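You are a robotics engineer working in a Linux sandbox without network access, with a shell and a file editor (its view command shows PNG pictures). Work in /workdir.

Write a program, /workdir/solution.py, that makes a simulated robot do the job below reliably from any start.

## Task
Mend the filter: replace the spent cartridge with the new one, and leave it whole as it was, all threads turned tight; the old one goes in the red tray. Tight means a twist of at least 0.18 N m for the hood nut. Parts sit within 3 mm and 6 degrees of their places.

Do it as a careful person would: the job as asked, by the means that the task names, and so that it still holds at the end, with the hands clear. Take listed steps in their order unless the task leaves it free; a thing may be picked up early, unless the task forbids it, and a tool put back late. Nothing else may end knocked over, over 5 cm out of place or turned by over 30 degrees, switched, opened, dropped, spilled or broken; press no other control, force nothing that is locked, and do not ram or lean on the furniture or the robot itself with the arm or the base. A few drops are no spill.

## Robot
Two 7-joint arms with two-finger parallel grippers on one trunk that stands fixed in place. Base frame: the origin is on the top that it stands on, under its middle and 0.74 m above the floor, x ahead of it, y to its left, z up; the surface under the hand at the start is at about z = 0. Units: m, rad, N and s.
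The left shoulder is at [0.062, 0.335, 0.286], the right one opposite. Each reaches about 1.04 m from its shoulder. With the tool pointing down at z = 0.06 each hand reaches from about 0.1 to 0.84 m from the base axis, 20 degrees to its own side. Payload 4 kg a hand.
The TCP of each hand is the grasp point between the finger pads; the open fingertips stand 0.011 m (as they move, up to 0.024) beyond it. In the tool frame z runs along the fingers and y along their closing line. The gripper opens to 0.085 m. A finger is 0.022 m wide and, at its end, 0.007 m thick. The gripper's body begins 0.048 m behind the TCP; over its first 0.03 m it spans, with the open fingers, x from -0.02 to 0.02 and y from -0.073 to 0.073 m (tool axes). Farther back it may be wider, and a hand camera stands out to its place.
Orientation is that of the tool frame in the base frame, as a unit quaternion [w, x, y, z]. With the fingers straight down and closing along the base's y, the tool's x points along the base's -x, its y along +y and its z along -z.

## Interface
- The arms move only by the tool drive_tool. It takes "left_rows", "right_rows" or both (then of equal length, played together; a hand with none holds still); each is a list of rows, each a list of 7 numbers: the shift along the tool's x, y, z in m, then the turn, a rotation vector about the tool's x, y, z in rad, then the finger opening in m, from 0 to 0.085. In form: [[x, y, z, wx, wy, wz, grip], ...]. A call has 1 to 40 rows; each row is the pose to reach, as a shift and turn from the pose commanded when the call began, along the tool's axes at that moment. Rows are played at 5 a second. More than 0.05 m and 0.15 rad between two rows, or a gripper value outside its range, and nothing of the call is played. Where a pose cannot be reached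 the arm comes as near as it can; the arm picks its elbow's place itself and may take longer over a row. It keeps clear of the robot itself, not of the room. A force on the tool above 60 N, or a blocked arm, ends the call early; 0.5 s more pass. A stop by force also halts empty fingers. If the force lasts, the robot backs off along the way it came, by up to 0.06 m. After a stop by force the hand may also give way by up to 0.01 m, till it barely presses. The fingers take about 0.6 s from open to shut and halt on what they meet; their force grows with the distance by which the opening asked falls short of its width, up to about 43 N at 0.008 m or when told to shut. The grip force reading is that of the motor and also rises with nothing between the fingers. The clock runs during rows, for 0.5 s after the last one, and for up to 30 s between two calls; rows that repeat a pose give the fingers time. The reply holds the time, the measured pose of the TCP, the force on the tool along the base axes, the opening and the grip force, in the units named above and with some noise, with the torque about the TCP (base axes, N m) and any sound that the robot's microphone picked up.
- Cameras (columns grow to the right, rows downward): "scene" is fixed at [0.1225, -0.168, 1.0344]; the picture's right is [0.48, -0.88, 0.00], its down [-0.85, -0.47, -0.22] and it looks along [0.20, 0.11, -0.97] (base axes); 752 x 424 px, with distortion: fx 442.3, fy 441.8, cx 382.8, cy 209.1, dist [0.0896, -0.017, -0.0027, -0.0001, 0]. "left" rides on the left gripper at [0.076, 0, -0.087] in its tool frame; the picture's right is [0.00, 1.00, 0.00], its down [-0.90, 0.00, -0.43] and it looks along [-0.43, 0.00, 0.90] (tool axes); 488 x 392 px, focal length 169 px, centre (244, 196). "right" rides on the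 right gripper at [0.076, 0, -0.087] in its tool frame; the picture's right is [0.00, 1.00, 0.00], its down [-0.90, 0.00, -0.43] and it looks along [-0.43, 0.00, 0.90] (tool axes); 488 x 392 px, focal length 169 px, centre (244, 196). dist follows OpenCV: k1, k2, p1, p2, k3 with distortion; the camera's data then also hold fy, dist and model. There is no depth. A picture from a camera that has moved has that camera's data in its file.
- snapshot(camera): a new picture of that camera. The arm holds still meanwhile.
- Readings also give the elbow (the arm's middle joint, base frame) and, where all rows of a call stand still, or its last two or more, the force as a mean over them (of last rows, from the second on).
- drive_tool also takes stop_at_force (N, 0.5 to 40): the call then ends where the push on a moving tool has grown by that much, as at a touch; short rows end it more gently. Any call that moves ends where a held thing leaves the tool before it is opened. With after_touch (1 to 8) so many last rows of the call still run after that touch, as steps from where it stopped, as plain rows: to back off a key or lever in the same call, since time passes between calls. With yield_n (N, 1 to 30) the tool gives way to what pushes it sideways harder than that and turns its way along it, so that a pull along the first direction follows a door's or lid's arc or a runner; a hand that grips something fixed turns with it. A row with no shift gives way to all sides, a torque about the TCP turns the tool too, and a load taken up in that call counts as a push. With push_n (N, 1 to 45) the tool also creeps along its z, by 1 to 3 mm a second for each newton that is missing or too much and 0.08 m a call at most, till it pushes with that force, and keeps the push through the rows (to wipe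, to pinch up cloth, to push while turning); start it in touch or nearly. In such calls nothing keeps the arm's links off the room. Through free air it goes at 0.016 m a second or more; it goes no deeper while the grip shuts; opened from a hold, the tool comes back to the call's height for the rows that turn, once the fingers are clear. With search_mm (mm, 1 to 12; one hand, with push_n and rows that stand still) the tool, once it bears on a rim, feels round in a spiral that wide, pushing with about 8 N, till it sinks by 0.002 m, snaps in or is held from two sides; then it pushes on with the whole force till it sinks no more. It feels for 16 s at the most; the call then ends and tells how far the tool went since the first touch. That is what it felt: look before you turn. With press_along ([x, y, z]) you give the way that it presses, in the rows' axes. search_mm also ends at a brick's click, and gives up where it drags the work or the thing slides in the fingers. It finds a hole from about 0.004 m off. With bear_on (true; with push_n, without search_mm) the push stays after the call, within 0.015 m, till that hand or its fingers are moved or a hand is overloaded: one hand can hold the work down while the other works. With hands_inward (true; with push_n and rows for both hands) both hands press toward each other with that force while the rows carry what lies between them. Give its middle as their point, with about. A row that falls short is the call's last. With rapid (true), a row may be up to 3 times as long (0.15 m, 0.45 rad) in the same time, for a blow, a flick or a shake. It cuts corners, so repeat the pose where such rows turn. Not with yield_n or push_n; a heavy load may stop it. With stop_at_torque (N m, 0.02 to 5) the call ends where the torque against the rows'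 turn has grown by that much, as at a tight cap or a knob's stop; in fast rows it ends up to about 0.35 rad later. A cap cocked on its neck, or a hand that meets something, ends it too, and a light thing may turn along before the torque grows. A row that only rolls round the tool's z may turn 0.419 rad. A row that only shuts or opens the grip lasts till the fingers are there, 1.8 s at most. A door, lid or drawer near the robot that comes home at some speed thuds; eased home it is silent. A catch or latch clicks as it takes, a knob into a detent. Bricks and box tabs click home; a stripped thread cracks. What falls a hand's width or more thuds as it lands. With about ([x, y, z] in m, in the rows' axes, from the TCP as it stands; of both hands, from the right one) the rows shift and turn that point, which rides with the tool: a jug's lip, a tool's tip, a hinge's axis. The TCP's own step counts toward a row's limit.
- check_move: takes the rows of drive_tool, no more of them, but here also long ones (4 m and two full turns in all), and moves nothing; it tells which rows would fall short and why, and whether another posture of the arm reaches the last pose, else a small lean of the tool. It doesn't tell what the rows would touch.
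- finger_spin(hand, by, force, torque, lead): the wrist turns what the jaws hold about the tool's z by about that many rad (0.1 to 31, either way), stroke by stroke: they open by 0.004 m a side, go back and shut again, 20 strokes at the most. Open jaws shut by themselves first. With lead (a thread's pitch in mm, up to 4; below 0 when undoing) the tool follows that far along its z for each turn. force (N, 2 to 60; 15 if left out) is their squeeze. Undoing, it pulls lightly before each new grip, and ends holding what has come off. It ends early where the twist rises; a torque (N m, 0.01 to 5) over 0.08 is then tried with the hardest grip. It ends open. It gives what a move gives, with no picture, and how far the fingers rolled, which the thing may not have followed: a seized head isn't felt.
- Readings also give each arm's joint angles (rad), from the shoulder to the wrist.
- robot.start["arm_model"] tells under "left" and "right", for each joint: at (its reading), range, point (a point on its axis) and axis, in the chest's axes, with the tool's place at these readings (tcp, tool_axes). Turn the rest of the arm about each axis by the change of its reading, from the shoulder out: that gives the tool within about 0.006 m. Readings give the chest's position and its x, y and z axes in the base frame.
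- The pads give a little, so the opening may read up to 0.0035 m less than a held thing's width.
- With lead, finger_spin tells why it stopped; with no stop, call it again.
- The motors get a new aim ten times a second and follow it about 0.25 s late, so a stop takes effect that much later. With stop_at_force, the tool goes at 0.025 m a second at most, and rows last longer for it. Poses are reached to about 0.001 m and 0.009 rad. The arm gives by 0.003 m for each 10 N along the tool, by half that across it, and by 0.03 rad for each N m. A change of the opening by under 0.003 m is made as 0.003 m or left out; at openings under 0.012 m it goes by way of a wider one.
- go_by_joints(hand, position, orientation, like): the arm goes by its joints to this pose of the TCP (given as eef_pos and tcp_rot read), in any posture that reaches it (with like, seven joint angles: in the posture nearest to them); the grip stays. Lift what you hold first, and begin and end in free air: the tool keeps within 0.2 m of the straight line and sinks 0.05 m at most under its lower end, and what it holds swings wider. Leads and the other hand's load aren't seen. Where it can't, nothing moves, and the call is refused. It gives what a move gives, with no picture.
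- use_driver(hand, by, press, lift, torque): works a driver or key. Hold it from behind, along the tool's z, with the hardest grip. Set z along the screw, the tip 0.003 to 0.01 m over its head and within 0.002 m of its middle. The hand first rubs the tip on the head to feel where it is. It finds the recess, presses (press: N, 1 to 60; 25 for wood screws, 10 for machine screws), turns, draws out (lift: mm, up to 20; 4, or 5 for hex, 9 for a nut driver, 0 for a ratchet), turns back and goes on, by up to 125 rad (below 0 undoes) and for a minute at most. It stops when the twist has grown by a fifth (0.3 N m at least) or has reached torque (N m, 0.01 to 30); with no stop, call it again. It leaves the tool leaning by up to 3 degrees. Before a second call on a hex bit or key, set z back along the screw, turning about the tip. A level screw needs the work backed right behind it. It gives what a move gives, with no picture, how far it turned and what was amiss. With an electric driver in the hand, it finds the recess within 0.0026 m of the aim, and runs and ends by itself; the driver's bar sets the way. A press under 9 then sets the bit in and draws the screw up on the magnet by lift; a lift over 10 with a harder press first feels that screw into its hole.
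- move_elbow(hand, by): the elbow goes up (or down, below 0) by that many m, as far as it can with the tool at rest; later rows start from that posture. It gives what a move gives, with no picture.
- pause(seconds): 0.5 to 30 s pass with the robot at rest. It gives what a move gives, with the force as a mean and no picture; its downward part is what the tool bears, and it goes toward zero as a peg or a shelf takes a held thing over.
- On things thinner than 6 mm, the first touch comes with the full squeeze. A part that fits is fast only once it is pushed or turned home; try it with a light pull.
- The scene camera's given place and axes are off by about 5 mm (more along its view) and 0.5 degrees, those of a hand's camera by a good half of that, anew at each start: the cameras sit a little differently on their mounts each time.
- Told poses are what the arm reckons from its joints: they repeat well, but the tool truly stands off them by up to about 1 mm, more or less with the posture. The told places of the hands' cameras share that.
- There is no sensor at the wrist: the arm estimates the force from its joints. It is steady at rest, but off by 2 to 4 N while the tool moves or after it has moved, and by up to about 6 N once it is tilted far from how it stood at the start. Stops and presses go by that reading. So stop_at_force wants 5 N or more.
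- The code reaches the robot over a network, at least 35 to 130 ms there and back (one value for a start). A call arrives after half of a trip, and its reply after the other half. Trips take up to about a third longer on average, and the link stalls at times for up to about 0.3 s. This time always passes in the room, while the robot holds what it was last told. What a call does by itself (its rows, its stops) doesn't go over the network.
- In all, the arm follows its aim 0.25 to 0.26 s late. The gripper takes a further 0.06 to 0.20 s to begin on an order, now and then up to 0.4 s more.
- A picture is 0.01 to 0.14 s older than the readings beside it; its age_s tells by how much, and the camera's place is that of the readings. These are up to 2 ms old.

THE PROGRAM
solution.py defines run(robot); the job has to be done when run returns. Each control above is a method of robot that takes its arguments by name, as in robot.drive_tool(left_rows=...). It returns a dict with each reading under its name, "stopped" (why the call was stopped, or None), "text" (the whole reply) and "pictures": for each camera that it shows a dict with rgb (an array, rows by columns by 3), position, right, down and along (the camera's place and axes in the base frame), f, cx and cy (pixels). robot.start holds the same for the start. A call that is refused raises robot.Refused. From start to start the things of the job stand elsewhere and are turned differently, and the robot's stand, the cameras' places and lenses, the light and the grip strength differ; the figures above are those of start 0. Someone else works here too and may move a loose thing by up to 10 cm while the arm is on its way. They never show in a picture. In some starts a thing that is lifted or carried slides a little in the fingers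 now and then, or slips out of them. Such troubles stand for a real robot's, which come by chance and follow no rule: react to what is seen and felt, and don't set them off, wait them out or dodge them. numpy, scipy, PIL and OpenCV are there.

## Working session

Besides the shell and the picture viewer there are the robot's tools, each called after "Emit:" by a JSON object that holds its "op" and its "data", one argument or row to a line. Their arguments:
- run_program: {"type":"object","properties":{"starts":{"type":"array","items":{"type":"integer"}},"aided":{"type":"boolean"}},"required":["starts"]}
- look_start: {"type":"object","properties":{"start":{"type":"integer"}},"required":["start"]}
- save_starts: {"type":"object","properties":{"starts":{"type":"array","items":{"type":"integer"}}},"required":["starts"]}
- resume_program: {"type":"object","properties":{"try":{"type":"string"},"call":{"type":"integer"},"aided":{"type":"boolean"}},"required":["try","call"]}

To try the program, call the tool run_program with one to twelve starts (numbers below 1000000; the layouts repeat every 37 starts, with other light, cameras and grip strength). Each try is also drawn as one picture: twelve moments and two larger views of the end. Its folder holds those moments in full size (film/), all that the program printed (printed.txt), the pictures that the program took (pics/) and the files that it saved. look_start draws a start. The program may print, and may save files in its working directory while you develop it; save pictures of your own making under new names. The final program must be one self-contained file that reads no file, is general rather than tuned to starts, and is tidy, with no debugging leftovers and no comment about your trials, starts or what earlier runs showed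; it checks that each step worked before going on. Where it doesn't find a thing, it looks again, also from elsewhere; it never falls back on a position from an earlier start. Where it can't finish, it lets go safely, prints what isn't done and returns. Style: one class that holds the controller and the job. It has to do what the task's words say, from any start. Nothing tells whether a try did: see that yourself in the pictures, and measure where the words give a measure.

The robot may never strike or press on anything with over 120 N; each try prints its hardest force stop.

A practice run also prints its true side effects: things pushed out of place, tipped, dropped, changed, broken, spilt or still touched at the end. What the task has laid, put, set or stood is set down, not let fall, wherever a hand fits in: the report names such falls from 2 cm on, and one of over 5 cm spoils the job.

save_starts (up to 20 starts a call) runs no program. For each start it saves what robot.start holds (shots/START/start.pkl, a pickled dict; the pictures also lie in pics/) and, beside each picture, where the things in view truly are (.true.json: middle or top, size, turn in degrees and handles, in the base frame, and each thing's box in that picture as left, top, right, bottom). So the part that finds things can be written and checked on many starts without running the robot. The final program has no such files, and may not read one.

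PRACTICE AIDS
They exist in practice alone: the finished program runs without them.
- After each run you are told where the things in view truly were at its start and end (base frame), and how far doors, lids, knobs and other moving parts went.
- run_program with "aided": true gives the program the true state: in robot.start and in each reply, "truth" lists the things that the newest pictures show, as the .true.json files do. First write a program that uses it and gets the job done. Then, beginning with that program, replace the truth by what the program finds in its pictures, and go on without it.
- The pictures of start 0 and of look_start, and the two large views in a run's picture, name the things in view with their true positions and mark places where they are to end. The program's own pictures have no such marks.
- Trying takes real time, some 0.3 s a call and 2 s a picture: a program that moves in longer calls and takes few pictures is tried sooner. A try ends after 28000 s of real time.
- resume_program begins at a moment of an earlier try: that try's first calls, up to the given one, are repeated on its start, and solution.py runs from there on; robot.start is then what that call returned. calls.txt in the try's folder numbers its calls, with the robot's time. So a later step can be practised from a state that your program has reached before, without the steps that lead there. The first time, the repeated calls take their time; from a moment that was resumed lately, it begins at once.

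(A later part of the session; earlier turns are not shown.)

```bash
cd /workdir && sed -n '1,8p;325,362p' runs/035_start46/log.txt | cut -c1-330; cat runs/035_start46/printed.txt | tail -20 | cut -c1-250
```

```text
0 0.0 STEP survey @0/0
0 0.0   spot 0.8 True [0.54 0.45 0.45] leafl [807.2, 266.1, 129.9] -137.5 tilt60.0 f0.66 @16/8
0 0.0   spot 0.8 True [0.93 0.86 0.93] tub [546.7, 547.4, 33.0] 15.9 tilt0.0 f0.36 ERR [-3.3, 15.4, -0.0] yaw -163.0 tilt 0 @25/12
0 0.0   spot 0.8 True [0.97 0.96 0.95] tray [747.6, 677.6, 4.0] 56.4 tilt0.0 f0.18 ERR [2.6, 4.6, -0.0] yaw -125.0 tilt None @34/14
0 0.0   spot 0.8 True [0.49 0.62 0.49] new c [523.1, 288.8, 28.0] 45.6 tilt0.0 f0.58 ERR [-2.9, 1.8, -0.0] yaw -44.0 tilt 0 @45/17
1 18.5    . r 3 [0.0, 0.0, -0.0243, -0.0, 0.0, 0.0, 0.085]  -> [0.3693, 0.0707, 0.3604] w 0.0851 g 0.0 F [-0.8, 0.4, -0.5] T -0.03 j7 2.232 @60/17
2 20.5    . r 7 [0.1251, -0.1767, -0.0003, 0.002, 0.0006, 0.0232, 0.085]  -> [0.2443, -0.1068, 0.3599] w 0.0851 g 0.0 F [-0.9, 0.1, -0.4] T 0.15 j7 2.246 @64/17
3 22.0    . l 4 [-0.0281, 0.0537, 0.0003, 0.0027, 0.0036, 0.3746, 0.085]  -> [0.5041, 0.5638, 0.3498] w 0.0851 g 0.1 F [0.8, -1.7, -0.4] T 0.17 j7 -2.093 @66/17
303 636.9   spot 0.0 True [0.95] tub [550.0, 530.9, 33.0] -160.0 tilt0.0 f0.79 ERR [-1.0, 0.9, -0.0] yaw -161.0 tilt 0 @1012/102
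304 639.2    . l 4 [0.0756, 0.0001, -0.0008, 0.0061, 0.0017, -0.0021, 0.054]  -> [0.5479, 0.536, 0.1402] w 0.0619 g 35.9 F [-2.8, 0.2, -0.6] T -0.06 j7 0.283 @1015/102
305 639.2   hold hood [547.4, 536.5, 132.8] 26.6 tilt1.2 f0.75 ERR [0.4, 0.5, -2.2] yaw -154.0 tilt 1 @1016/102
305 639.2   gauge tub [550.5, 531.8, 33.0] -161.7 tilt0.0 f0.72 ERR [-0.5, 1.8, -0.0] yaw -161.0 tilt 0  @1016/102
306 641.0    . l 3 [0.0013, -0.0007, 0.041, 0.0005, -0.0228, 0.0302, 0.054]  -> [0.5487, 0.5382, 0.0994] w 0.0619 g 36.3 F [1.2, 0.3, 1.5] T 0.09 j7 0.325 @1018/102
307 642.0    . l 1 [0.0, 0.0, 0.0, 0.0, 0.0, 0.0, 0.0739]  -> [0.5487, 0.5381, 0.0995] w 0.0741 g 0.3 F [1.1, 0.3, 2.2] T 0.1 j7 0.323 @1019/102
307 642.0 TOSSED hood z 0.072 @1019/102
307 642.0 STEP lift @1019/102
308 643.4    . l 4 [-0.0008, -0.0003, -0.0406, -0.0008, 0.0008, -0.0001, 0.0739]  -> [0.5484, 0.538, 0.1409] w 0.0741 g 0.1 F [0.1, -0.1, 0.1] T -0.11 j7 0.295 @1020/102
309 644.7    . l 3 [-0.0008, -0.0001, -0.0247, 0.0014, 0.0003, -0.0, 0.085]  -> [0.5483, 0.5379, 0.1653] w 0.0851 g 0.0 F [0.0, 1.6, -0.4] T -0.1 j7 0.278 @1021/102
310 648.9    . l 18 [-0.0304, -0.0331, 0.0009, -0.0273, 0.0054, -2.314, 0.085]  -> [0.5067, 0.5547, 0.1645] w 0.0851 g 0.1 F [1.4, -0.5, 1.5] T 0.06 j7 -1.625 @1024/102
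312 652.3    . l 13 [-0.0446, 0.0447, -0.0003, 0.0007, -0.0011, 1.571, 0.085]  -> [0.565, 0.5795, 0.1657] w 0.0851 g 0.1 F [-0.2, -0.5, 1.9] T 0.09 j7 -0.326 @1028/102
314 655.8    . l 13 [-0.0445, 0.0452, 0.0001, 0.0001, 0.0007, 1.5707, 0.085]  -> [0.5896, 0.5209, 0.1655] w 0.0851 g 0.1 F [-0.2, 2.0, 2.1] T -0.05 j7 0.939 @1031/102
316 659.2    . l 13 [-0.045, 0.0452, 0.0003, 0.0009, -0.0002, 1.5704, 0.085]  -> [0.531, 0.4963, 0.1645] w 0.0851 g 0.0 F [0.8, 0.6, 1.2] T -0.03 j7 2.313 @1035/102
317 659.2   LOCATE 1.73 4 [0.96 0.96 0.79 0.73 0.85 0.84] hood [547.2, 542.4, 75.6] -154.7 tilt20.5 f0.38 ERR [0.2, 0.4, 0.6] yaw -155.0 tilt 21 @1061/116
318 677.9    . l 19 [-0.0499, 0.0036, 0.016, -0.0008, -0.0002, -2.4157, 0.082]  -> [0.5474, 0.5438, 0.1488] w 0.0821 g 0.2 F [1.1, -1.6, 0.6] T 0.06 j7 0.316 @1075/116
319 679.6    . l 5 [-0.0002, -0.0001, -0.0, -0.3512, -0.0645, -0.0003, 0.082]  -> [0.5472, 0.5436, 0.1493] w 0.0821 g 0.1 F [2.0, 0.4, 1.9] T 0.09 j7 0.525 @1077/116
320 680.6    . l 2 [0.002, -0.0113, -0.0046, -0.0011, -0.0003, 0.0001, 0.082]  -> [0.5429, 0.5563, 0.1492] w 0.0821 g 0.1 F [0.4, -1.0, 1.6] T 0.06 j7 0.541 @1078/116
321 683.1    . l 9 [0.0023, -0.012, 0.0333, -0.0013, 0.0002, 0.0002, 0.082] {'stop_at_force': 10} -> [0.5429, 0.5557, 0.1136] w 0.0821 g 0.1 F [0.6, 0.6, 2.4] T 0.21 j7 0.578 @1079/116
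322 683.1   gauge hood [547.1, 542.2, 75.1] 25.5 tilt20.7 f0.71 ERR [0.1, 0.2, 0.1] yaw -155.0 tilt 21  @1081/116
323 685.7    . l 9 [0.0001, -0.0002, 0.0353, -0.0042, 0.004, -0.002, 0.082] {'stop_at_force': 10} -> [0.5466, 0.5438, 0.0803] w 0.0821 g 0.1 F [0.8, 0.3, 3.6] T 0.21 j7 0.618 @1083/116
324 685.7   gauge hood [547.6, 542.0, 74.7] 25.0 tilt20.7 f0.74 ERR [0.6, -0.0, -0.3] yaw -155.0 tilt 21  @1084/116
325 687.0    . l 2 [0.0003, 0.0002, 0.0005, 0.0034, -0.0262, -0.0012, 0.082]  -> [0.5467, 0.5441, 0.0802] w 0.0821 g 0.0 F [-0.5, 0.2, 2.5] T 0.21 j7 0.595 @1085/116
325 687.0   GRIP hood 0 slant 21 [0.57 1.08 0.05] cost 0.4 @1085/116
326 688.7    . l 1 [0.0, 0.0, 0.0, 0.0, 0.0, 0.0, 0.054]  -> [0.5469, 0.5439, 0.0806] w 0.0619 g 36.5 F [-0.2, 0.3, 2.4] T 0.06 j7 0.595 @1087/116
327 688.7   gauge hood [547.1, 541.2, 73.7] 25.3 tilt20.5 f0.70 ERR [0.1, -0.8, -1.3] yaw -155.0 tilt 21  @1088/117
328 692.0    . l 12 [-0.0029, 0.014, -0.0102, 0.3521, 0.0645, 0.0015, 0.054]  -> [0.5499, 0.5343, 0.0954] w 0.0619 g 36.4 F [0.7, 1.1, -1.1] T 0.05 j7 0.344 @1092/117
329 693.4    . l 4 [-0.0002, 0.0, -0.012, 0.0, -0.0, -0.0, 0.054]  -> [0.5495, 0.5345, 0.1068] w 0.0619 g 36.1 F [0.4, 1.3, -1.7] T -0.06 j7 0.335 @1094/117
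330 693.4   FREE hood True 0.73 0.44 @1095/117
331 695.2    . l 4 [-0.0007, 0.0001, -0.0331, -0.0, -0.0, -0.0, 0.054]  -> [0.5497, 0.5339, 0.1397] w 0.0619 g 36.3 F [0.1, -0.2, 0.1] T -0.15 j7 0.309 @1097/117
331 695.2 STEP crowd @1097/117
332 696.5    . l 3 [-0.0007, 0.0004, -0.0301, 0.0005, -0.0014, 0.0007, 0.054]  -> [0.5494, 0.5339, 0.1706] w 0.0619 g 36.4 F [0.7, 1.7, -1.0] T -0.01 j7 0.3 @1098/117
333 701.3    . l 30 [-0.6735, 0.5398, 0.0157, 0.0145, 0.0187, 1.2218, 0.054]  -> [0.2893, -0.0051, 0.1704] w 0.0619 g 35.8 F [0.5, 0.7, 0.4] T -0.01 j7 -0.391 left hand out of reach, approached as far as the arm can: row 21 (row 21: the arm would meet the other arm; short by 0.027 m and 0.035 rad) @1106/117
334 702.1    . l 10 [-0.0126, 0.2644, 0.0023, 0.0079, 0.0033, 0.3753, 0.054]  -> [0.2895, -0.0047, 0.1707] w 0.0619 g 35.7 F [0.5, 0.7, 0.4] T -0.01 j7 -0.389 left hand out of reach, approached as far as the arm can: row 1 (row 1: the arm would meet the other arm; short by 0.029 m and 0.035 rad) @1108/117
335 703.0    . l 10 [-0.0126, 0.2648, 0.0026, 0.0079, 0.0033, 0.3753, 0.054]  -> [0.2895, -0.0047, 0.1706] w 0.0619 g 36.2 F [0.5, 0.6, 0.4] T 0.0 j7 -0.389 left hand out of reach, approached as far as the arm can: row 1 (row 1: the arm would meet the other arm; short by 0.029 m and 0.035 rad) @1109/117
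336 703.8    . l 10 [-0.0126, 0.2648, 0.0025, 0.0079, 0.0033, 0.3753, 0.054]  -> [0.2895, -0.0047, 0.1706] w 0.0619 g 35.4 F [0.5, 0.7, 0.4] T 0.0 j7 -0.389 left hand out of reach, approached as far as the arm can: row 1 (row 1: the arm would meet the other arm; short by 0.029 m and 0.035 rad) @1110/117
336 703.8 TROUBLE the arm doesn't get to where it should ['crowd', 'travel', 'move'] @1110/117
337 705.7    . r 6 [0.1611, 0.0586, 0.0001, 0.0008, -0.0004, -0.6002, 0.085]  -> [0.0843, -0.0443, 0.3601] w 0.0851 g 0.1 F [-1.0, 1.3, -0.7] T 0.03 j7 2.269 @1113/117
While trying to crowd: the arm doesn't get to where it should
While trying to stand: the hood slipped out of the fingers
While trying to stand: the arm doesn't get to where it should
While trying to stand: the arm doesn't get to where it should
While trying to stand: the arm doesn't get to where it should
While trying to stand: the arm doesn't get to where it should
While trying to stand: the arm doesn't get to where it should
While trying to stand: the arm doesn't get to where it should
While trying to stand: the arm doesn't get to where it should
While letting go: the arm doesn't get to where it should
FAILED stand
```

```bash
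cd /workdir && cat dev/exp_cock.py; ls runs/035_start46 runs/035_start46/film | head -40
```

```text
class Exp(Dev):
    bias = False
    def awkwardness(s, thing, pose, grip):
        return super().awkwardness(thing, pose, grip) - (9 if s.bias and s.held is None and abs(grip.width - .041) < 1e-6 else 0)
    def let_go(s, tool):
        thing = s.held; s.move(tool)
        s.held = None; s.roll(0, min(s.arm.width + .012, .085)); s.robot.P('TOSSED', thing.kind, 'z %.3f' % thing.pose[2, 3])
        thing.pose, thing.fallen = levelled(thing.pose), True
    def toss_nut(s, nut):
        if s.held is not nut: s.pick(nut, s.tub)
        r = s.rng
        for _ in range(200):
            k = r.integers(4); spot = s.tray.pose @ upright(yaw=k * TURN / 4) @ upright((.065 if k % 2 == 0 else .055) + .03, r.uniform(-.03, .03))
            tool = s.over(spot, .075, swing=r.uniform(-2, 2)) @ frame(axes=spin((r.choice([-.5, .5]), 0, 0)))
            if s.strain(tool) < 2.3 and gap(spot, s.tub.pose) > .13 and gap(spot, s.new.pose) > .1: break
        else: tool = s.arm.tool @ frame((.004, .004, 0))
        s.travel(tool); s.let_go(s.leaned(tool))
    def fetch(s, thing):
        s.park(); s.locate(thing); s.bias = True
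        try:
            if thing.fallen: s.pick(thing, thing)
        finally: s.bias = False
    def toss_hood(s):
        hood, r = s.hood, s.rng
        if s.held is not hood or s.grip.lean:
            s.park()
            if hood.fallen: s.locate(hood)
            if hood.pose[2, 2] < .8: s.stand_up(hood)
            s.pick(hood, s.tub)
            if s.grip.lean: s.stand_up(hood); s.pick(hood, s.tub)
        k = r.choice([-1, 1]); ear = frame((k * .058, 0, 0))
        def aim(): return s.handiest([s.carrying(s.tub.pose @ ear @ upright(z=.072, yaw=a) @ np.linalg.inv(ear) @ upright(yaw=y)) for y in (0, np.pi)])
        a = r.choice([-1, 1]) * r.uniform(.05, .14)
        s.hover(s.tub, aim); s.travel(aim()); s.gauge(s.look(), s.tub); s.let_go(aim())
    def crowd(s):
        idle = besides(s.arms, [s.arm])[0]; p = idle.shoulder + np.array([.11, .09 * np.sign(s.arm.shoulder[1]), 0])
        if s.held is None or np.linalg.norm((p - s.arm.shoulder)[:2]) > FAR: return
        s.travel(s.over(frame(p), swing=.6), .17); s.robot.P('RESULT crowd', s.arm.tool[:3, 3].round(3), idle.tool[:3, 3].round(3))
    def lift_hood(s):
        if s.held is not s.hood: s.locate(s.hood); s.pick(s.hood, s.hood)
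    def run(s):
        seed = int(abs(s.robot.start['left_eef_pos'][0]) * 1e4 + s.robot.start['pictures']['scene']['f'] * 10); s.rng = np.random.default_rng(seed + SEED)
        for name, *step in [('survey', s.survey), ('toss nut', s.toss_nut, s.nuts[0]), ('fetch', s.fetch, s.nuts[0]), ('stand', s.stand_up, s.nuts[0]),
                            ('aside', s.put_aside, s.nuts[1])] + [('toss hood', s.toss_hood)] * 4 + [('lift', s.lift_hood), ('crowd', s.crowd), ('stand', s.stand_up, s.hood),
                            ('tub', s.orient, s.tub)][:3]:
            if not s.insist(name, *step): s.give_up(); print('FAILED', name); return
def run(robot):
    try: Exp(Tap(robot)).run()
    except SystemExit: pass
SEED = 0
runs/035_start46:
calls.txt
film
film.png
log.txt
mo113.pkl
mo230.pkl
mo260.pkl
mo290.pkl
mo317.pkl
mo349.pkl
mo85.pkl
pics
printed.txt
solution.py
trace.pkl

runs/035_start46/film:
00_0s.png
01_40s.png
02_77s.png
03_102s.png
04_129s.png
05_170s.png
06_246s.png
07_317s.png
08_391s.png
09_487s.png
10_678s.png
11_762s.png
```

```bash
cd /workdir && python -c "
import random
random.seed(5)
for L in ([0,1,4,7,9,10,12,13,14,15,16,17],[18,19,20,21,22,23,25,27,28,31,32,33]):
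    print([37*random.randint(30,25000)+l for l in L])
"; cp solution.py dev/solution_036.py; tail -5 solution.py
```

```text
[756317, 310801, 900436, 435793, 838207, 898148, 791627, 643739, 36274, 565634, 303046, 787932]
[63991, 191272, 138363, 451865, 569822, 300056, 462747, 660366, 124755, 696963, 303432, 17016]
        self.move(self.leaned(above(target, height)), step=0.04 if self.held is None else 0.03)


def run(robot):
    FilterJob(robot).run()
```

Emit:
{"op": "run_program", "data": {
  "starts": [756317,310801,900436,435793,838207,898148,791627,643739,36274,565634,303046,787932]
}}

```text
start 756317: the program ran to its end; ended at 844 s after 522 calls; force stops 0; side effects: none; picture: runs/036_start756317/film.png
truly, at the start (base frame, m): filter tub middle [0.236, -0.107, 0.033], turned -54.0 degrees; new cartridge middle [0.376, -0.126, 0.028], turned 65.0 degrees; fan hood middle [0.236, -0.107, 0.066], turned -54.0 degrees; hood nut middle [0.202, -0.06, 0.072], turned -54.0 degrees; hood nut middle [0.27, -0.154, 0.072], turned -54.0 degrees; red tray top [0.31, 0.127, 0.004], turned -102.0 degrees; scrap tray middle [0.31, 0.127, 0.013], turned -102.0 degrees; extruder cover middle [0.39, -0.495, 0.007], turned -84.0 degrees; fume filter leaflet middle [0.619, -0.176, 0.133], turned -91.0 degrees; tension lever middle [0.27, -0.529, 0.007], turned -80.0 degrees; extruder body middle [0.38, -0.595, 0.011], turned -98.0 degrees; pivot bush middle [0.28, -0.62, 0.008], turned -90.0 degrees
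truly, at the end (base frame, m): filter tub middle [0.236, -0.107, 0.033], turned -54.0 degrees; fan hood middle [0.236, -0.108, 0.066], turned -54.0 degrees; hood nut middle [0.202, -0.06, 0.072], turned 90.0 degrees; hood nut middle [0.27, -0.154, 0.072], turned 104.0 degrees; spent cartridge middle [0.312, 0.129, 0.032], turned -11.0 degrees; scrap tray middle [0.31, 0.127, 0.013], turned -102.0 degrees; tension lever middle [0.27, -0.529, 0.007], turned -80.0 degrees; extruder body middle [0.38, -0.595, 0.011], turned -98.0 degrees; fume filter leaflet middle [0.619, -0.176, 0.133], turned -91.0 degrees; extruder cover middle [0.39, -0.495, 0.007], turned -84.0 degrees; idler bearing middle [0.28, -0.84, 0.004], turned -90.0 degrees
A nut is tight; the twist on it read 0.42 N m.
A nut is tight; the twist on it read 0.43 N m.
The filter is mended.

start 310801: the program ran to its end; ended at 875 s after 522 calls; force stops 0; side effects: none; picture: runs/036_start310801/film.png
truly, at the start (base frame, m): filter tub middle [0.276, -0.043, 0.033], turned -100.0 degrees; new cartridge middle [0.244, -0.188, 0.028], turned -177.0 degrees; fan hood middle [0.276, -0.043, 0.066], turned -100.0 degrees; hood nut middle [0.286, 0.015, 0.072], turned -100.0 degrees; hood nut middle [0.266, -0.1, 0.072], turned -100.0 degrees; red tray top [0.288, 0.148, 0.004], turned -18.0 degrees; extruder cover middle [0.39, -0.395, 0.007], turned -84.0 degrees; fume filter leaflet middle [0.614, 0.05, 0.133], turned -87.0 degrees; scrap tray middle [0.288, 0.148, 0.013], turned -18.0 degrees; extruder body middle [0.38, -0.495, 0.011], turned -98.0 degrees; tension lever middle [0.27, -0.429, 0.007], turned -80.0 degrees; pivot bush middle [0.28, -0.52, 0.008],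 turned -90.0 degrees; extruder leaflet middle [0.609, -0.63, 0.133], turned -90.0 degrees
truly, at the end (base frame, m): filter tub middle [0.277, -0.042, 0.033], turned -99.0 degrees; fan hood middle [0.277, -0.042, 0.066], turned -99.0 degrees; hood nut middle [0.287, 0.015, 0.072], turned -60.0 degrees; hood nut middle [0.268, -0.099, 0.072], turned 59.0 degrees; spent cartridge middle [0.29, 0.15, 0.032], turned -18.0 degrees; red tray top [0.288, 0.148, 0.004], turned -18.0 degrees; scrap tray middle [0.288, 0.148, 0.013], turned -18.0 degrees; fume filter leaflet middle [0.614, 0.05, 0.133], turned -87.0 degrees; tension lever middle [0.27, -0.429, 0.007], turned -80.0 degrees; extruder body middle [0.38, -0.495, 0.011], turned -98.0 degrees; idler bearing middle [0.28, -0.74, 0.004], turned -90.0 degrees; extruder cover middle [0.39, -0.395, 0.007], turned -84.0 degrees; feed knob middle [0.355, -0.73, 0.007], turned 90.0 degrees; drive gear middle [0.28, -0.8, 0.007], turned 90.0 degrees; hex screwdriver middle [0.393, -0.881, 0.076], turned -90.0 degrees; extruder leaflet middle [0.609, -0.63, 0.133], turned -90.0 degrees
A nut is tight; the twist on it read 0.39 N m.
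A nut is tight; the twist on it read 0.42 N m.
The filter is mended.

start 900436: the program ran to its end; ended at 911 s after 577 calls; force stops 0; side effects: none; picture: runs/036_start900436/film.png
truly, at the start (base frame, m): filter tub middle [0.405, -0.064, 0.033], turned -70.0 degrees; new cartridge middle [0.275, -0.05, 0.028], turned 80.0 degrees; fan hood middle [0.405, -0.064, 0.066], turned -70.0 degrees; hood nut middle [0.385, -0.009, 0.072], turned -70.0 degrees; hood nut middle [0.425, -0.118, 0.072], turned -70.0 degrees; red tray top [0.199, 0.108, 0.004], turned 55.0 degrees; fume filter leaflet middle [0.611, -0.088, 0.133], turned -92.0 degrees; extruder cover middle [0.39, -0.395, 0.007], turned -84.0 degrees; scrap tray middle [0.199, 0.108, 0.013], turned 55.0 degrees; extruder body middle [0.38, -0.495, 0.011], turned -98.0 degrees; tension lever middle [0.27, -0.429, 0.007], turned -80.0 degrees; pivot bush middle [0.28, -0.52, 0.008], turned -90.0 degrees
truly, at the end (base frame, m): filter tub middle [0.404, -0.063, 0.033], turned -69.0 degrees; fan hood middle [0.404, -0.063, 0.066], turned -70.0 degrees; hood nut middle [0.384, -0.009, 0.072], turned 98.0 degrees; hood nut middle [0.424, -0.117, 0.072], turned 68.0 degrees; spent cartridge middle [0.201, 0.11, 0.032], turned -34.0 degrees; red tray top [0.199, 0.108, 0.004], turned 55.0 degrees; fume filter leaflet middle [0.611, -0.088, 0.133], turned -92.0 degrees; scrap tray middle [0.199, 0.108, 0.013], turned 55.0 degrees; tension lever middle [0.27, -0.429, 0.007], turned -80.0 degrees; extruder body middle [0.38, -0.495, 0.011], turned -98.0 degrees; extruder cover middle [0.39, -0.395, 0.007], turned -84.0 degrees; idler bearing middle [0.28, -0.74, 0.004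], turned -90.0 degrees; feed knob middle [0.355, -0.73, 0.007], turned 90.0 degrees; drive gear middle [0.28, -0.8, 0.007], turned 90.0 degrees; hex screwdriver middle [0.393, -0.881, 0.076], turned -90.0 degrees; extruder leaflet middle [0.609, -0.63, 0.133], turned -90.0 degrees
A nut is tight; the twist on it read 0.31 N m.
A nut is tight; the twist on it read 0.42 N m.
The filter is mended.

start 435793: the program ran to its end; ended at 898 s after 575 calls; force stops 0; side effects: none; picture: runs/036_start435793/film.png
truly, at the start (base frame, m): filter tub middle [0.493, 0.383, 0.033], turned -113.0 degrees; new cartridge middle [0.599, 0.311, 0.028], turned 9.0 degrees; fan hood middle [0.493, 0.383, 0.066], turned -113.0 degrees; hood nut middle [0.515, 0.436, 0.072], turned -113.0 degrees; hood nut middle [0.47, 0.329, 0.072], turned -113.0 degrees; red tray top [0.723, 0.468, 0.004], turned -146.0 degrees; extruder cover middle [0.35, 0.081, 0.007], turned -129.0 degrees; extruder body middle [0.272, 0.018, 0.011], turned -143.0 degrees; tension lever middle [0.241, 0.142, 0.007], turned -125.0 degrees; pivot bush middle [0.184, 0.071, 0.008], turned -135.0 degrees; extruder leaflet middle [0.338, -0.24, 0.133], turned -135.0 degrees; scrap tray middle [0.723, 0.468, 0.013], turned -146.0 degrees; fume filter leaflet middle [0.733, 0.149, 0.133], turned -138.0 degrees; feed knob middle [0.088, -0.131, 0.007], turned 45.0 degrees; idler bearing middle [0.028, -0.085, 0.004], turned -135.0 degrees
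truly, at the end (base frame, m): filter tub middle [0.493, 0.382, 0.033], turned -113.0 degrees; fan hood middle [0.494, 0.382, 0.066], turned -113.0 degrees; hood nut middle [0.516, 0.435, 0.072], turned 126.0 degrees; hood nut middle [0.47, 0.329, 0.072], turned 140.0 degrees; spent cartridge middle [0.727, 0.47, 0.032], turned -54.0 degrees; extruder leaflet middle [0.338, -0.24, 0.133], turned -135.0 degrees; scrap tray middle [0.723, 0.468, 0.013], turned -146.0 degrees; fume filter leaflet middle [0.733, 0.149, 0.133], turned -138.0 degrees; extruder body middle [0.272, 0.018, 0.011], turned -143.0 degrees; hex screwdriver middle [0.008, -0.265, 0.076], turned -135.0 degrees; feed knob middle [0.088, -0.131, 0.007], turned 45.0 degrees; extruder cover middle [0.35, 0.081, 0.007], turned -129.0 degrees; pivot bush middle [0.184, 0.071, 0.008], turned -135.0 degrees; tension lever middle [0.241, 0.142, 0.007], turned -125.0 degrees; cap screw middle [0.043, -0.233, 0.022], turned 45.0 degrees; idler bearing middle [0.028, -0.085, 0.004], turned -135.0 degrees
A nut is tight; the twist on it read 0.36 N m.
A nut is tight; the twist on it read 0.50 N m.
The filter is mended.

start 838207: the program ran to its end; ended at 996 s after 596 calls; force stops 0; side effects: none; picture: runs/036_start838207/film.png
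truly, at the start (base frame, m): filter tub middle [0.55, 0.532, 0.033], turned -163.0 degrees; new cartridge middle [0.526, 0.287, 0.028], turned -44.0 degrees; fan hood middle [0.55, 0.532, 0.066], turned -163.0 degrees; hood nut middle [0.605, 0.549, 0.072], turned -163.0 degrees; hood nut middle [0.494, 0.515, 0.072], turned -163.0 degrees; red tray top [0.745, 0.673, 0.004], turned -125.0 degrees; extruder cover middle [0.421, 0.152, 0.007], turned -129.0 degrees; extruder body middle [0.343, 0.088, 0.011], turned -143.0 degrees; tension lever middle [0.312, 0.213, 0.007], turned -125.0 degrees; extruder leaflet middle [0.409, -0.169, 0.133], turned -135.0 degrees; pivot bush middle [0.255, 0.141, 0.008], turned -135.0 degrees; feed knob middle [0.159, -0.06, 0.007], turned 45.0 degrees; fume filter leaflet middle [0.817, 0.255, 0.133], turned -137.0 degrees; cap screw middle [0.138, -0.138, 0.022], turned 45.0 degrees
truly, at the end (base frame, m): filter tub middle [0.549, 0.532, 0.033], turned -163.0 degrees; fan hood middle [0.549, 0.531, 0.066], turned -163.0 degrees; hood nut middle [0.604, 0.548, 0.072], turned -70.0 degrees; hood nut middle [0.493, 0.515, 0.072], turned -4.0 degrees; spent cartridge middle [0.733, 0.665, 0.032], turned -125.0 degrees; red tray top [0.745, 0.673, 0.004], turned -125.0 degrees; extruder leaflet middle [0.409, -0.169, 0.133], turned -135.0 degrees; scrap tray middle [0.745, 0.673, 0.013], turned -125.0 degrees; hex screwdriver middle [0.079, -0.194, 0.076], turned -135.0 degrees; cap screw middle [0.138, -0.138, 0.022], turned 45.0 degrees; cap screw middle [0.114, -0.162, 0.022], turned 45.0 degrees; feed knob middle [0.159, -0.06, 0.007], turned 45.0 degrees; fume filter leaflet middle [0.817, 0.255, 0.133], turned -137.0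 degrees; idler bearing middle [0.099, -0.014, 0.004], turned -135.0 degrees; drive gear middle [0.057, -0.057, 0.007], turned 45.0 degrees; extruder body middle [0.343, 0.088, 0.011], turned -143.0 degrees
While trying to put the new cartridge in: the new cartridge slipped out of the fingers
While trying to tighten the first nut: the filter isn't seen under the hand
A nut is tight; the twist on it read 0.44 N m.
A nut is tight; the twist on it read 0.35 N m.
The filter is mended.

start 898148: the program ran to its end; ended at 832 s after 514 calls; force stops 0; side effects: none; picture: runs/036_start898148/film.png
truly, at the start (base frame, m): filter tub middle [0.601, 0.371, 0.033], turned -139.0 degrees; new cartridge middle [0.452, 0.28, 0.028], turned 150.0 degrees; fan hood middle [0.601, 0.371, 0.066], turned -139.0 degrees; hood nut middle [0.644, 0.41, 0.072], turned -139.0 degrees; hood nut middle [0.557, 0.333, 0.072], turned -139.0 degrees; red tray top [0.725, 0.507, 0.004], turned -124.0 degrees; extruder cover middle [0.35, 0.081, 0.007], turned -129.0 degrees; extruder body middle [0.272, 0.018, 0.011], turned -143.0 degrees; tension lever middle [0.241, 0.142, 0.007], turned -125.0 degrees; extruder leaflet middle [0.338, -0.24, 0.133], turned -135.0 degrees; pivot bush middle [0.184, 0.071, 0.008], turned -135.0 degrees; scrap tray middle [0.725, 0.507, 0.013], turned -124.0 degrees; fume filter leaflet middle [0.79, 0.275, 0.133], turned -132.0 degrees
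truly, at the end (base frame, m): filter tub middle [0.599, 0.371, 0.033], turned -139.0 degrees; fan hood middle [0.599, 0.371, 0.066], turned -138.0 degrees; hood nut middle [0.643, 0.409, 0.072], turned -68.0 degrees; hood nut middle [0.556, 0.333, 0.072], turned -13.0 degrees; spent cartridge middle [0.728, 0.506, 0.032], turned -122.0 degrees; red tray top [0.726, 0.507, 0.004], turned -124.0 degrees; fume filter leaflet middle [0.79, 0.275, 0.133], turned -132.0 degrees; scrap tray middle [0.726, 0.507, 0.013], turned -124.0 degrees; extruder leaflet middle [0.338, -0.24, 0.133], turned -135.0 degrees; extruder body middle [0.272, 0.018, 0.011], turned -143.0 degrees; hex screwdriver middle [0.008, -0.265, 0.076], turned -135.0 degrees; feed knob middle [0.088, -0.131, 0.007], turned 45.0 degrees; cap screw middle [0.067, -0.209, 0.022], turned 45.0 degrees; pivot bush middle [0.184, 0.071, 0.008], turned -135.0 degrees; cap screw middle [0.043, -0.233, 0.022], turned 45.0 degrees; extruder cover middle [0.35, 0.081, 0.007], turned -129.0 degrees
A nut is tight; the twist on it read 0.38 N m.
A nut is tight; the twist on it read 0.44 N m.
The filter is mended.

start 791627: the program ran to its end; ended at 929 s after 557 calls; force stops 0; side effects: none; picture: runs/036_start791627/film.png
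truly, at the start (base frame, m): filter tub middle [0.192, -0.136, 0.033], turned -117.0 degrees; new cartridge middle [0.216, 0.023, 0.028], turned 114.0 degrees; fan hood middle [0.192, -0.136, 0.066], turned -117.0 degrees; hood nut middle [0.219, -0.084, 0.072], turned -117.0 degrees; hood nut middle [0.166, -0.187, 0.072], turned -117.0 degrees; red tray top [0.188, 0.187, 0.004], turned -115.0 degrees; fume filter leaflet middle [0.448, -0.143, 0.133], turned -94.0 degrees; extruder leaflet middle [0.459, -0.68, 0.133], turned -90.0 degrees; extruder cover middle [0.24, -0.445, 0.007], turned -84.0 degrees; extruder body middle [0.23, -0.545, 0.011], turned -98.0 degrees; scrap tray middle [0.188, 0.187, 0.013], turned -115.0 degrees
truly, at the end (base frame, m): filter tub middle [0.192, -0.135, 0.033], turned -117.0 degrees; fan hood middle [0.192, -0.135, 0.066], turned -117.0 degrees; hood nut middle [0.219, -0.084, 0.072], turned 33.0 degrees; hood nut middle [0.165, -0.187, 0.072], turned 79.0 degrees; spent cartridge middle [0.198, 0.177, 0.032], turned -25.0 degrees; red tray top [0.188, 0.187, 0.004], turned -115.0 degrees; fume filter leaflet middle [0.448, -0.143, 0.133], turned -94.0 degrees; extruder body middle [0.23, -0.545, 0.011], turned -98.0 degrees; tension lever middle [0.12, -0.479, 0.007], turned -80.0 degrees; extruder cover middle [0.24, -0.445, 0.007], turned -84.0 degrees; scrap tray middle [0.188, 0.187, 0.013], turned -115.0 degrees; extruder leaflet middle [0.459, -0.68, 0.133], turned -90.0 degrees; feed knob middle [0.205, -0.78, 0.007], turned 90.0 degrees; idler bearing middle [0.13, -0.79, 0.004], turned -90.0 degrees; hex screwdriver middle [0.243, -0.931, 0.076], turned -90.0 degrees; drive gear middle [0.13, -0.85, 0.007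], turned 90.0 degrees
While trying to put the new cartridge in: the new cartridge has been moved
A nut is tight; the twist on it read 0.40 N m.
A nut is tight; the twist on it read 0.30 N m.
The filter is mended.

start 643739: the program ran to its end; ended at 1009 s after 593 calls; force stops 0; side effects: none; picture: runs/036_start643739/film.png
truly, at the start (base frame, m): filter tub middle [0.266, -0.066, 0.033], turned -111.0 degrees; new cartridge middle [0.166, -0.212, 0.028], turned -156.0 degrees; fan hood middle [0.266, -0.066, 0.066], turned -111.0 degrees; hood nut middle [0.287, -0.012, 0.072], turned -111.0 degrees; hood nut middle [0.245, -0.12, 0.072], turned -111.0 degrees; red tray top [0.252, 0.217, 0.004], turned -89.0 degrees; fume filter leaflet middle [0.506, 0.025, 0.133], turned -91.0 degrees; extruder leaflet middle [0.509, -0.63, 0.133], turned -90.0 degrees; extruder cover middle [0.29, -0.395, 0.007], turned -84.0 degrees; scrap tray middle [0.252, 0.217, 0.013], turned -89.0 degrees; extruder body middle [0.28, -0.495, 0.011], turned -98.0 degrees; tension lever middle [0.17, -0.429, 0.007], turned -80.0 degrees
truly, at the end (base frame, m): filter tub middle [0.266, -0.066, 0.033], turned -111.0 degrees; fan hood middle [0.265, -0.066, 0.066], turned -111.0 degrees; hood nut middle [0.286, -0.012, 0.072], turned -119.0 degrees; hood nut middle [0.245, -0.12, 0.072], turned 45.0 degrees; spent cartridge middle [0.267, 0.21, 0.032], turned 1.0 degrees; red tray top [0.252, 0.217, 0.004], turned -89.0 degrees; extruder leaflet middle [0.509, -0.63, 0.133], turned -90.0 degrees; fume filter leaflet middle [0.506, 0.025, 0.133], turned -91.0 degrees; scrap tray middle [0.252, 0.217, 0.013], turned -89.0 degrees; extruder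 cover middle [0.29, -0.395, 0.007], turned -84.0 degrees; extruder body middle [0.28, -0.495, 0.011], turned -98.0 degrees; tension lever middle [0.17, -0.429, 0.007], turned -80.0 degrees
While trying to take the second nut off: the nut slipped out of the fingers
While trying to put the new cartridge in: the arm doesn't get to where it should
A nut is tight; the twist on it read 0.60 N m.
A nut is tight; the twist on it read 0.35 N m.
The filter is mended.

start 36274: the program ran to its end; ended at 887 s after 567 calls; force stops 0; side effects: none; picture: runs/036_start36274/film.png
truly, at the start (base frame, m): filter tub middle [0.611, 0.336, 0.033], turned -122.0 degrees; new cartridge middle [0.376, 0.321, 0.028], turned -111.0 degrees; fan hood middle [0.61, 0.336, 0.066], turned -122.0 degrees; hood nut middle [0.641, 0.385, 0.072], turned -122.0 degrees; hood nut middle [0.58, 0.287, 0.072], turned -122.0 degrees; red tray top [0.736, 0.481, 0.004], turned -117.0 degrees; extruder body middle [0.308, 0.053, 0.011], turned -143.0 degrees; extruder cover middle [0.385, 0.117, 0.007], turned -129.0 degrees; extruder leaflet middle [0.374, -0.204, 0.133], turned -135.0 degrees; tension lever middle [0.277, 0.178, 0.007], turned -125.0 degrees; pivot bush middle [0.219, 0.106, 0.008], turned -135.0 degrees; scrap tray middle [0.736, 0.481, 0.013], turned -117.0 degrees; feed knob middle [0.124, -0.095, 0.007], turned 45.0 degrees
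truly, at the end (base frame, m): filter tub middle [0.609, 0.337, 0.033], turned -123.0 degrees; fan hood middle [0.61, 0.337, 0.066], turned -122.0 degrees; hood nut middle [0.641, 0.386, 0.072], turned 130.0 degrees; hood nut middle [0.578, 0.288, 0.072], turned 140.0 degrees; spent cartridge middle [0.739, 0.478, 0.032], turned -116.0 degrees; red tray top [0.736, 0.481, 0.004], turned -117.0 degrees; fume filter leaflet middle [0.824, 0.273, 0.133], turned -134.0 degrees; scrap tray middle [0.736, 0.481, 0.013], turned -117.0 degrees; extruder leaflet middle [0.374, -0.204, 0.133], turned -135.0 degrees; hex screwdriver middle [0.044, -0.229, 0.076], turned -135.0 degrees; feed knob middle [0.124, -0.095, 0.007], turned 45.0 degrees; extruder cover middle [0.385, 0.117, 0.007], turned -129.0 degrees; extruder body middle [0.308, 0.053, 0.011], turned -143.0 degrees; idler bearing middle [0.064, -0.05, 0.004], turned -135.0 degrees; pivot bush middle [0.219, 0.106, 0.008], turned -135.0 degrees; drive gear middle [0.021, -0.092, 0.007], turned 45.0 degrees
A nut is tight; the twist on it read 0.32 N m.
A nut is tight; the twist on it read 0.49 N m.
The filter is mended.

start 565634: the program ran to its end; ended at 886 s after 548 calls; force stops 0; side effects: none; picture: runs/036_start565634/film.png
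truly, at the start (base frame, m): filter tub middle [0.227, -0.151, 0.033], turned -117.0 degrees; new cartridge middle [0.382, -0.198, 0.028], turned 68.0 degrees; fan hood middle [0.226, -0.151, 0.066], turned -117.0 degrees; hood nut middle [0.253, -0.099, 0.072], turned -117.0 degrees; hood nut middle [0.2, -0.203, 0.072], turned -117.0 degrees; red tray top [0.293, 0.104, 0.004], turned -77.0 degrees; fume filter leaflet middle [0.556, -0.062, 0.133], turned -90.0 degrees; extruder cover middle [0.39, -0.495, 0.007], turned -84.0 degrees; extruder body middle [0.38, -0.595, 0.011], turned -98.0 degrees; extruder leaflet middle [0.609, -0.73, 0.133], turned -90.0 degrees; tension lever middle [0.27, -0.529, 0.007], turned -80.0 degrees; pivot bush middle [0.28, -0.62, 0.008], turned -90.0 degrees; scrap tray middle [0.293, 0.104, 0.013], turned -77.0 degrees
truly, at the end (base frame, m): filter tub middle [0.227, -0.15, 0.033], turned -117.0 degrees; fan hood middle [0.227, -0.15, 0.066], turned -117.0 degrees; hood nut middle [0.253, -0.099, 0.072], turned -53.0 degrees; hood nut middle [0.201, -0.202, 0.072], turned 36.0 degrees; spent cartridge middle [0.295, 0.105, 0.032], turned -76.0 degrees; red tray top [0.293, 0.104, 0.004], turned -77.0 degrees; scrap tray middle [0.293, 0.104, 0.013], turned -77.0 degrees; extruder cover middle [0.39, -0.495, 0.007], turned -84.0 degrees; extruder body middle [0.38, -0.595, 0.011], turned -98.0 degrees; extruder leaflet middle [0.609, -0.73, 0.133], turned -90.0 degrees; fume filter leaflet middle [0.557, -0.063, 0.133], turned -90.0 degrees; tension lever middle [0.27, -0.529, 0.007], turned -80.0 degrees; pivot bush middle [0.28, -0.62, 0.008], turned -90.0 degrees
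While trying to take the second nut off: the tub has been moved
While trying to take the hood off: the hood slipped out of the fingers
A nut is tight; the twist on it read 0.42 N m.
A nut is tight; the twist on it read 0.32 N m.
The filter is mended.

start 303046: the program ran to its end; ended at 923 s after 577 calls; force stops 0; side effects: none; picture: runs/036_start303046/film.png
truly, at the start (base frame, m): filter tub middle [0.251, -0.055, 0.033], turned -41.0 degrees; new cartridge middle [0.177, -0.183, 0.028], turned -4.0 degrees; fan hood middle [0.251, -0.055, 0.066], turned -41.0 degrees; hood nut middle [0.208, -0.017, 0.072], turned -41.0 degrees; hood nut middle [0.295, -0.093, 0.072], turned -41.0 degrees; red tray top [0.376, 0.115, 0.004], turned -96.0 degrees; fume filter leaflet middle [0.583, 0.106, 0.133], turned -95.0 degrees; scrap tray middle [0.376, 0.115, 0.013], turned -96.0 degrees; extruder cover middle [0.39, -0.395, 0.007], turned -84.0 degrees; tension lever middle [0.27, -0.429, 0.007], turned -80.0 degrees; extruder body middle [0.38, -0.495, 0.011], turned -98.0 degrees; pivot bush middle [0.28, -0.52, 0.008], turned -90.0 degrees
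truly, at the end (base frame, m): filter tub middle [0.25, -0.056, 0.033], turned -41.0 degrees; fan hood middle [0.251, -0.056, 0.066], turned -41.0 degrees; hood nut middle [0.207, -0.017, 0.072], turned 74.0 degrees; hood nut middle [0.294, -0.094, 0.072], turned 101.0 degrees; spent cartridge middle [0.377, 0.116, 0.032], turned -5.0 degrees; red tray top [0.376, 0.115, 0.004], turned -96.0 degrees; scrap tray middle [0.376, 0.115, 0.013], turned -96.0 degrees; pivot bush middle [0.28, -0.52, 0.008], turned -90.0 degrees; extruder body middle [0.38, -0.495, 0.011], turned -98.0 degrees; tension lever middle [0.27, -0.429, 0.007], turned -80.0 degrees; fume filter leaflet middle [0.583, 0.106, 0.133], turned -95.0 degrees; extruder cover middle [0.39, -0.395, 0.007], turned -84.0 degrees; feed knob middle [0.355, -0.73, 0.007], turned 90.0 degrees; idler bearing middle [0.28, -0.74, 0.004], turned -90.0 degrees; extruder leaflet middle [0.609, -0.63, 0.133], turned -90.0 degrees
While trying to put the first nut on: the nut has been moved
While trying to put the first nut on: the nut slipped out of the fingers
A nut is tight; the twist on it read 0.33 N m.
A nut is tight; the twist on it read 0.32 N m.
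The filter is mended.

start 787932: the program ran to its end; ended at 904 s after 566 calls; force stops 0; side effects: none; picture: runs/036_start787932/film.png
truly, at the start (base frame, m): filter tub middle [0.41, -0.122, 0.033], turned -123.0 degrees; new cartridge middle [0.256, 0.034, 0.028], turned 50.0 degrees; fan hood middle [0.41, -0.122, 0.066], turned -123.0 degrees; hood nut middle [0.442, -0.074, 0.072], turned -123.0 degrees; hood nut middle [0.379, -0.171, 0.072], turned -123.0 degrees; red tray top [0.413, 0.154, 0.004], turned 86.0 degrees; fume filter leaflet middle [0.617, 0.047, 0.133], turned -92.0 degrees; scrap tray middle [0.413, 0.154, 0.013], turned 86.0 degrees; extruder cover middle [0.39, -0.395, 0.007], turned -84.0 degrees; extruder body middle [0.38, -0.495, 0.011], turned -98.0 degrees; tension lever middle [0.27, -0.429, 0.007], turned -80.0 degrees; pivot bush middle [0.28, -0.52, 0.008], turned -90.0 degrees; extruder leaflet middle [0.609, -0.63, 0.133], turned -90.0 degrees
truly, at the end (base frame, m): filter tub middle [0.41, -0.122, 0.033], turned -123.0 degrees; fan hood middle [0.409, -0.121, 0.066], turned -123.0 degrees; hood nut middle [0.442, -0.073, 0.072], turned 91.0 degrees; hood nut middle [0.378, -0.171, 0.072], turned 58.0 degrees; spent cartridge middle [0.418, 0.155, 0.032], turned -95.0 degrees; red tray top [0.413, 0.154, 0.004], turned 86.0 degrees; fume filter leaflet middle [0.617, 0.047, 0.133], turned -92.0 degrees; scrap tray middle [0.413, 0.154, 0.013], turned 86.0 degrees; extruder cover middle [0.39, -0.395, 0.007], turned -84.0 degrees; pivot bush middle [0.28, -0.52, 0.008], turned -90.0 degrees; tension lever middle [0.27, -0.429, 0.007], turned -80.0 degrees; extruder body middle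 [0.38, -0.495, 0.011], turned -98.0 degrees; feed knob middle [0.355, -0.73, 0.007], turned 90.0 degrees; idler bearing middle [0.28, -0.74, 0.004], turned -90.0 degrees; extruder leaflet middle [0.609, -0.63, 0.133], turned -90.0 degrees
While trying to find the parts: the arm doesn't get to where it should
A nut is tight; the twist on it read 0.43 N m.
A nut is tight; the twist on it read 0.31 N m.
The filter is mended.
```

View /workdir/runs/036_start838207/film.png

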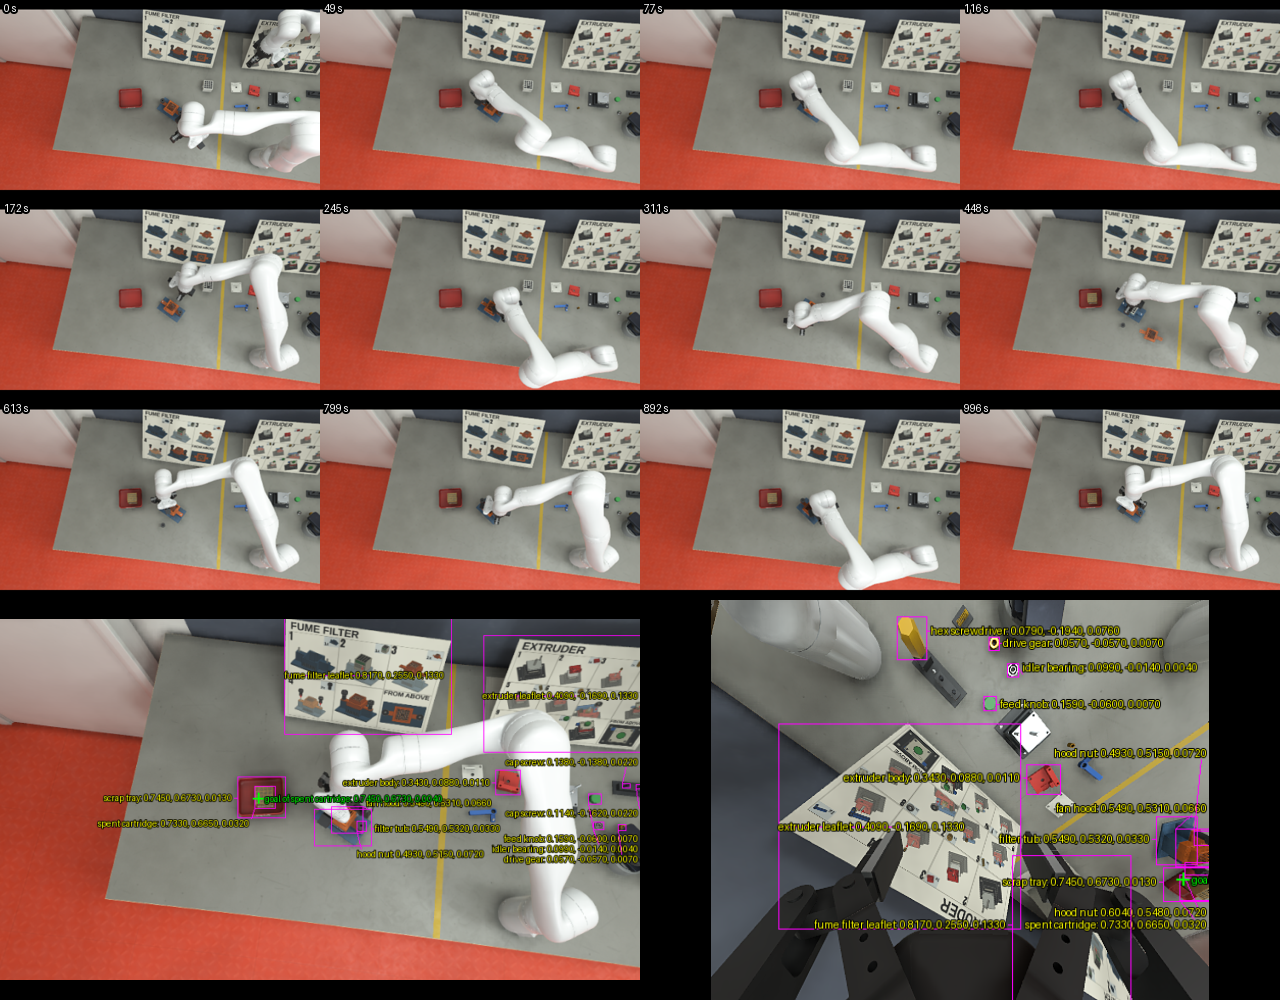

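```bash
cd /workdir; head -30 runs/036_start787932/calls.txt | cut -c1-260; ls runs/036_start787932
```

```text
1 16.6 s drive_tool
2 17.3 s drive_tool
3 18.1 s drive_tool
4 18.9 s drive_tool
5 19.9 s drive_tool
6 28.7 s drive_tool
7 30.9 s drive_tool
8 32.0 s drive_tool
9 33.4 s drive_tool
10 33.5 s snapshot
11 37.3 s drive_tool
12 37.3 s snapshot
13 41.2 s drive_tool
14 41.2 s snapshot
15 45.1 s drive_tool
16 45.1 s snapshot
17 51.5 s drive_tool
18 54.9 s drive_tool
19 55.0 s snapshot
20 56.6 s drive_tool
21 56.6 s snapshot
22 59.1 s drive_tool
23 59.2 s snapshot
24 60.4 s drive_tool
25 61.6 s drive_tool
26 63.8 s drive_tool
27 65.9 s drive_tool
28 66.0 s snapshot
29 67.2 s drive_tool
30 68.6 s drive_tool
calls.txt
film
film.png
pics
printed.txt
solution.py
```

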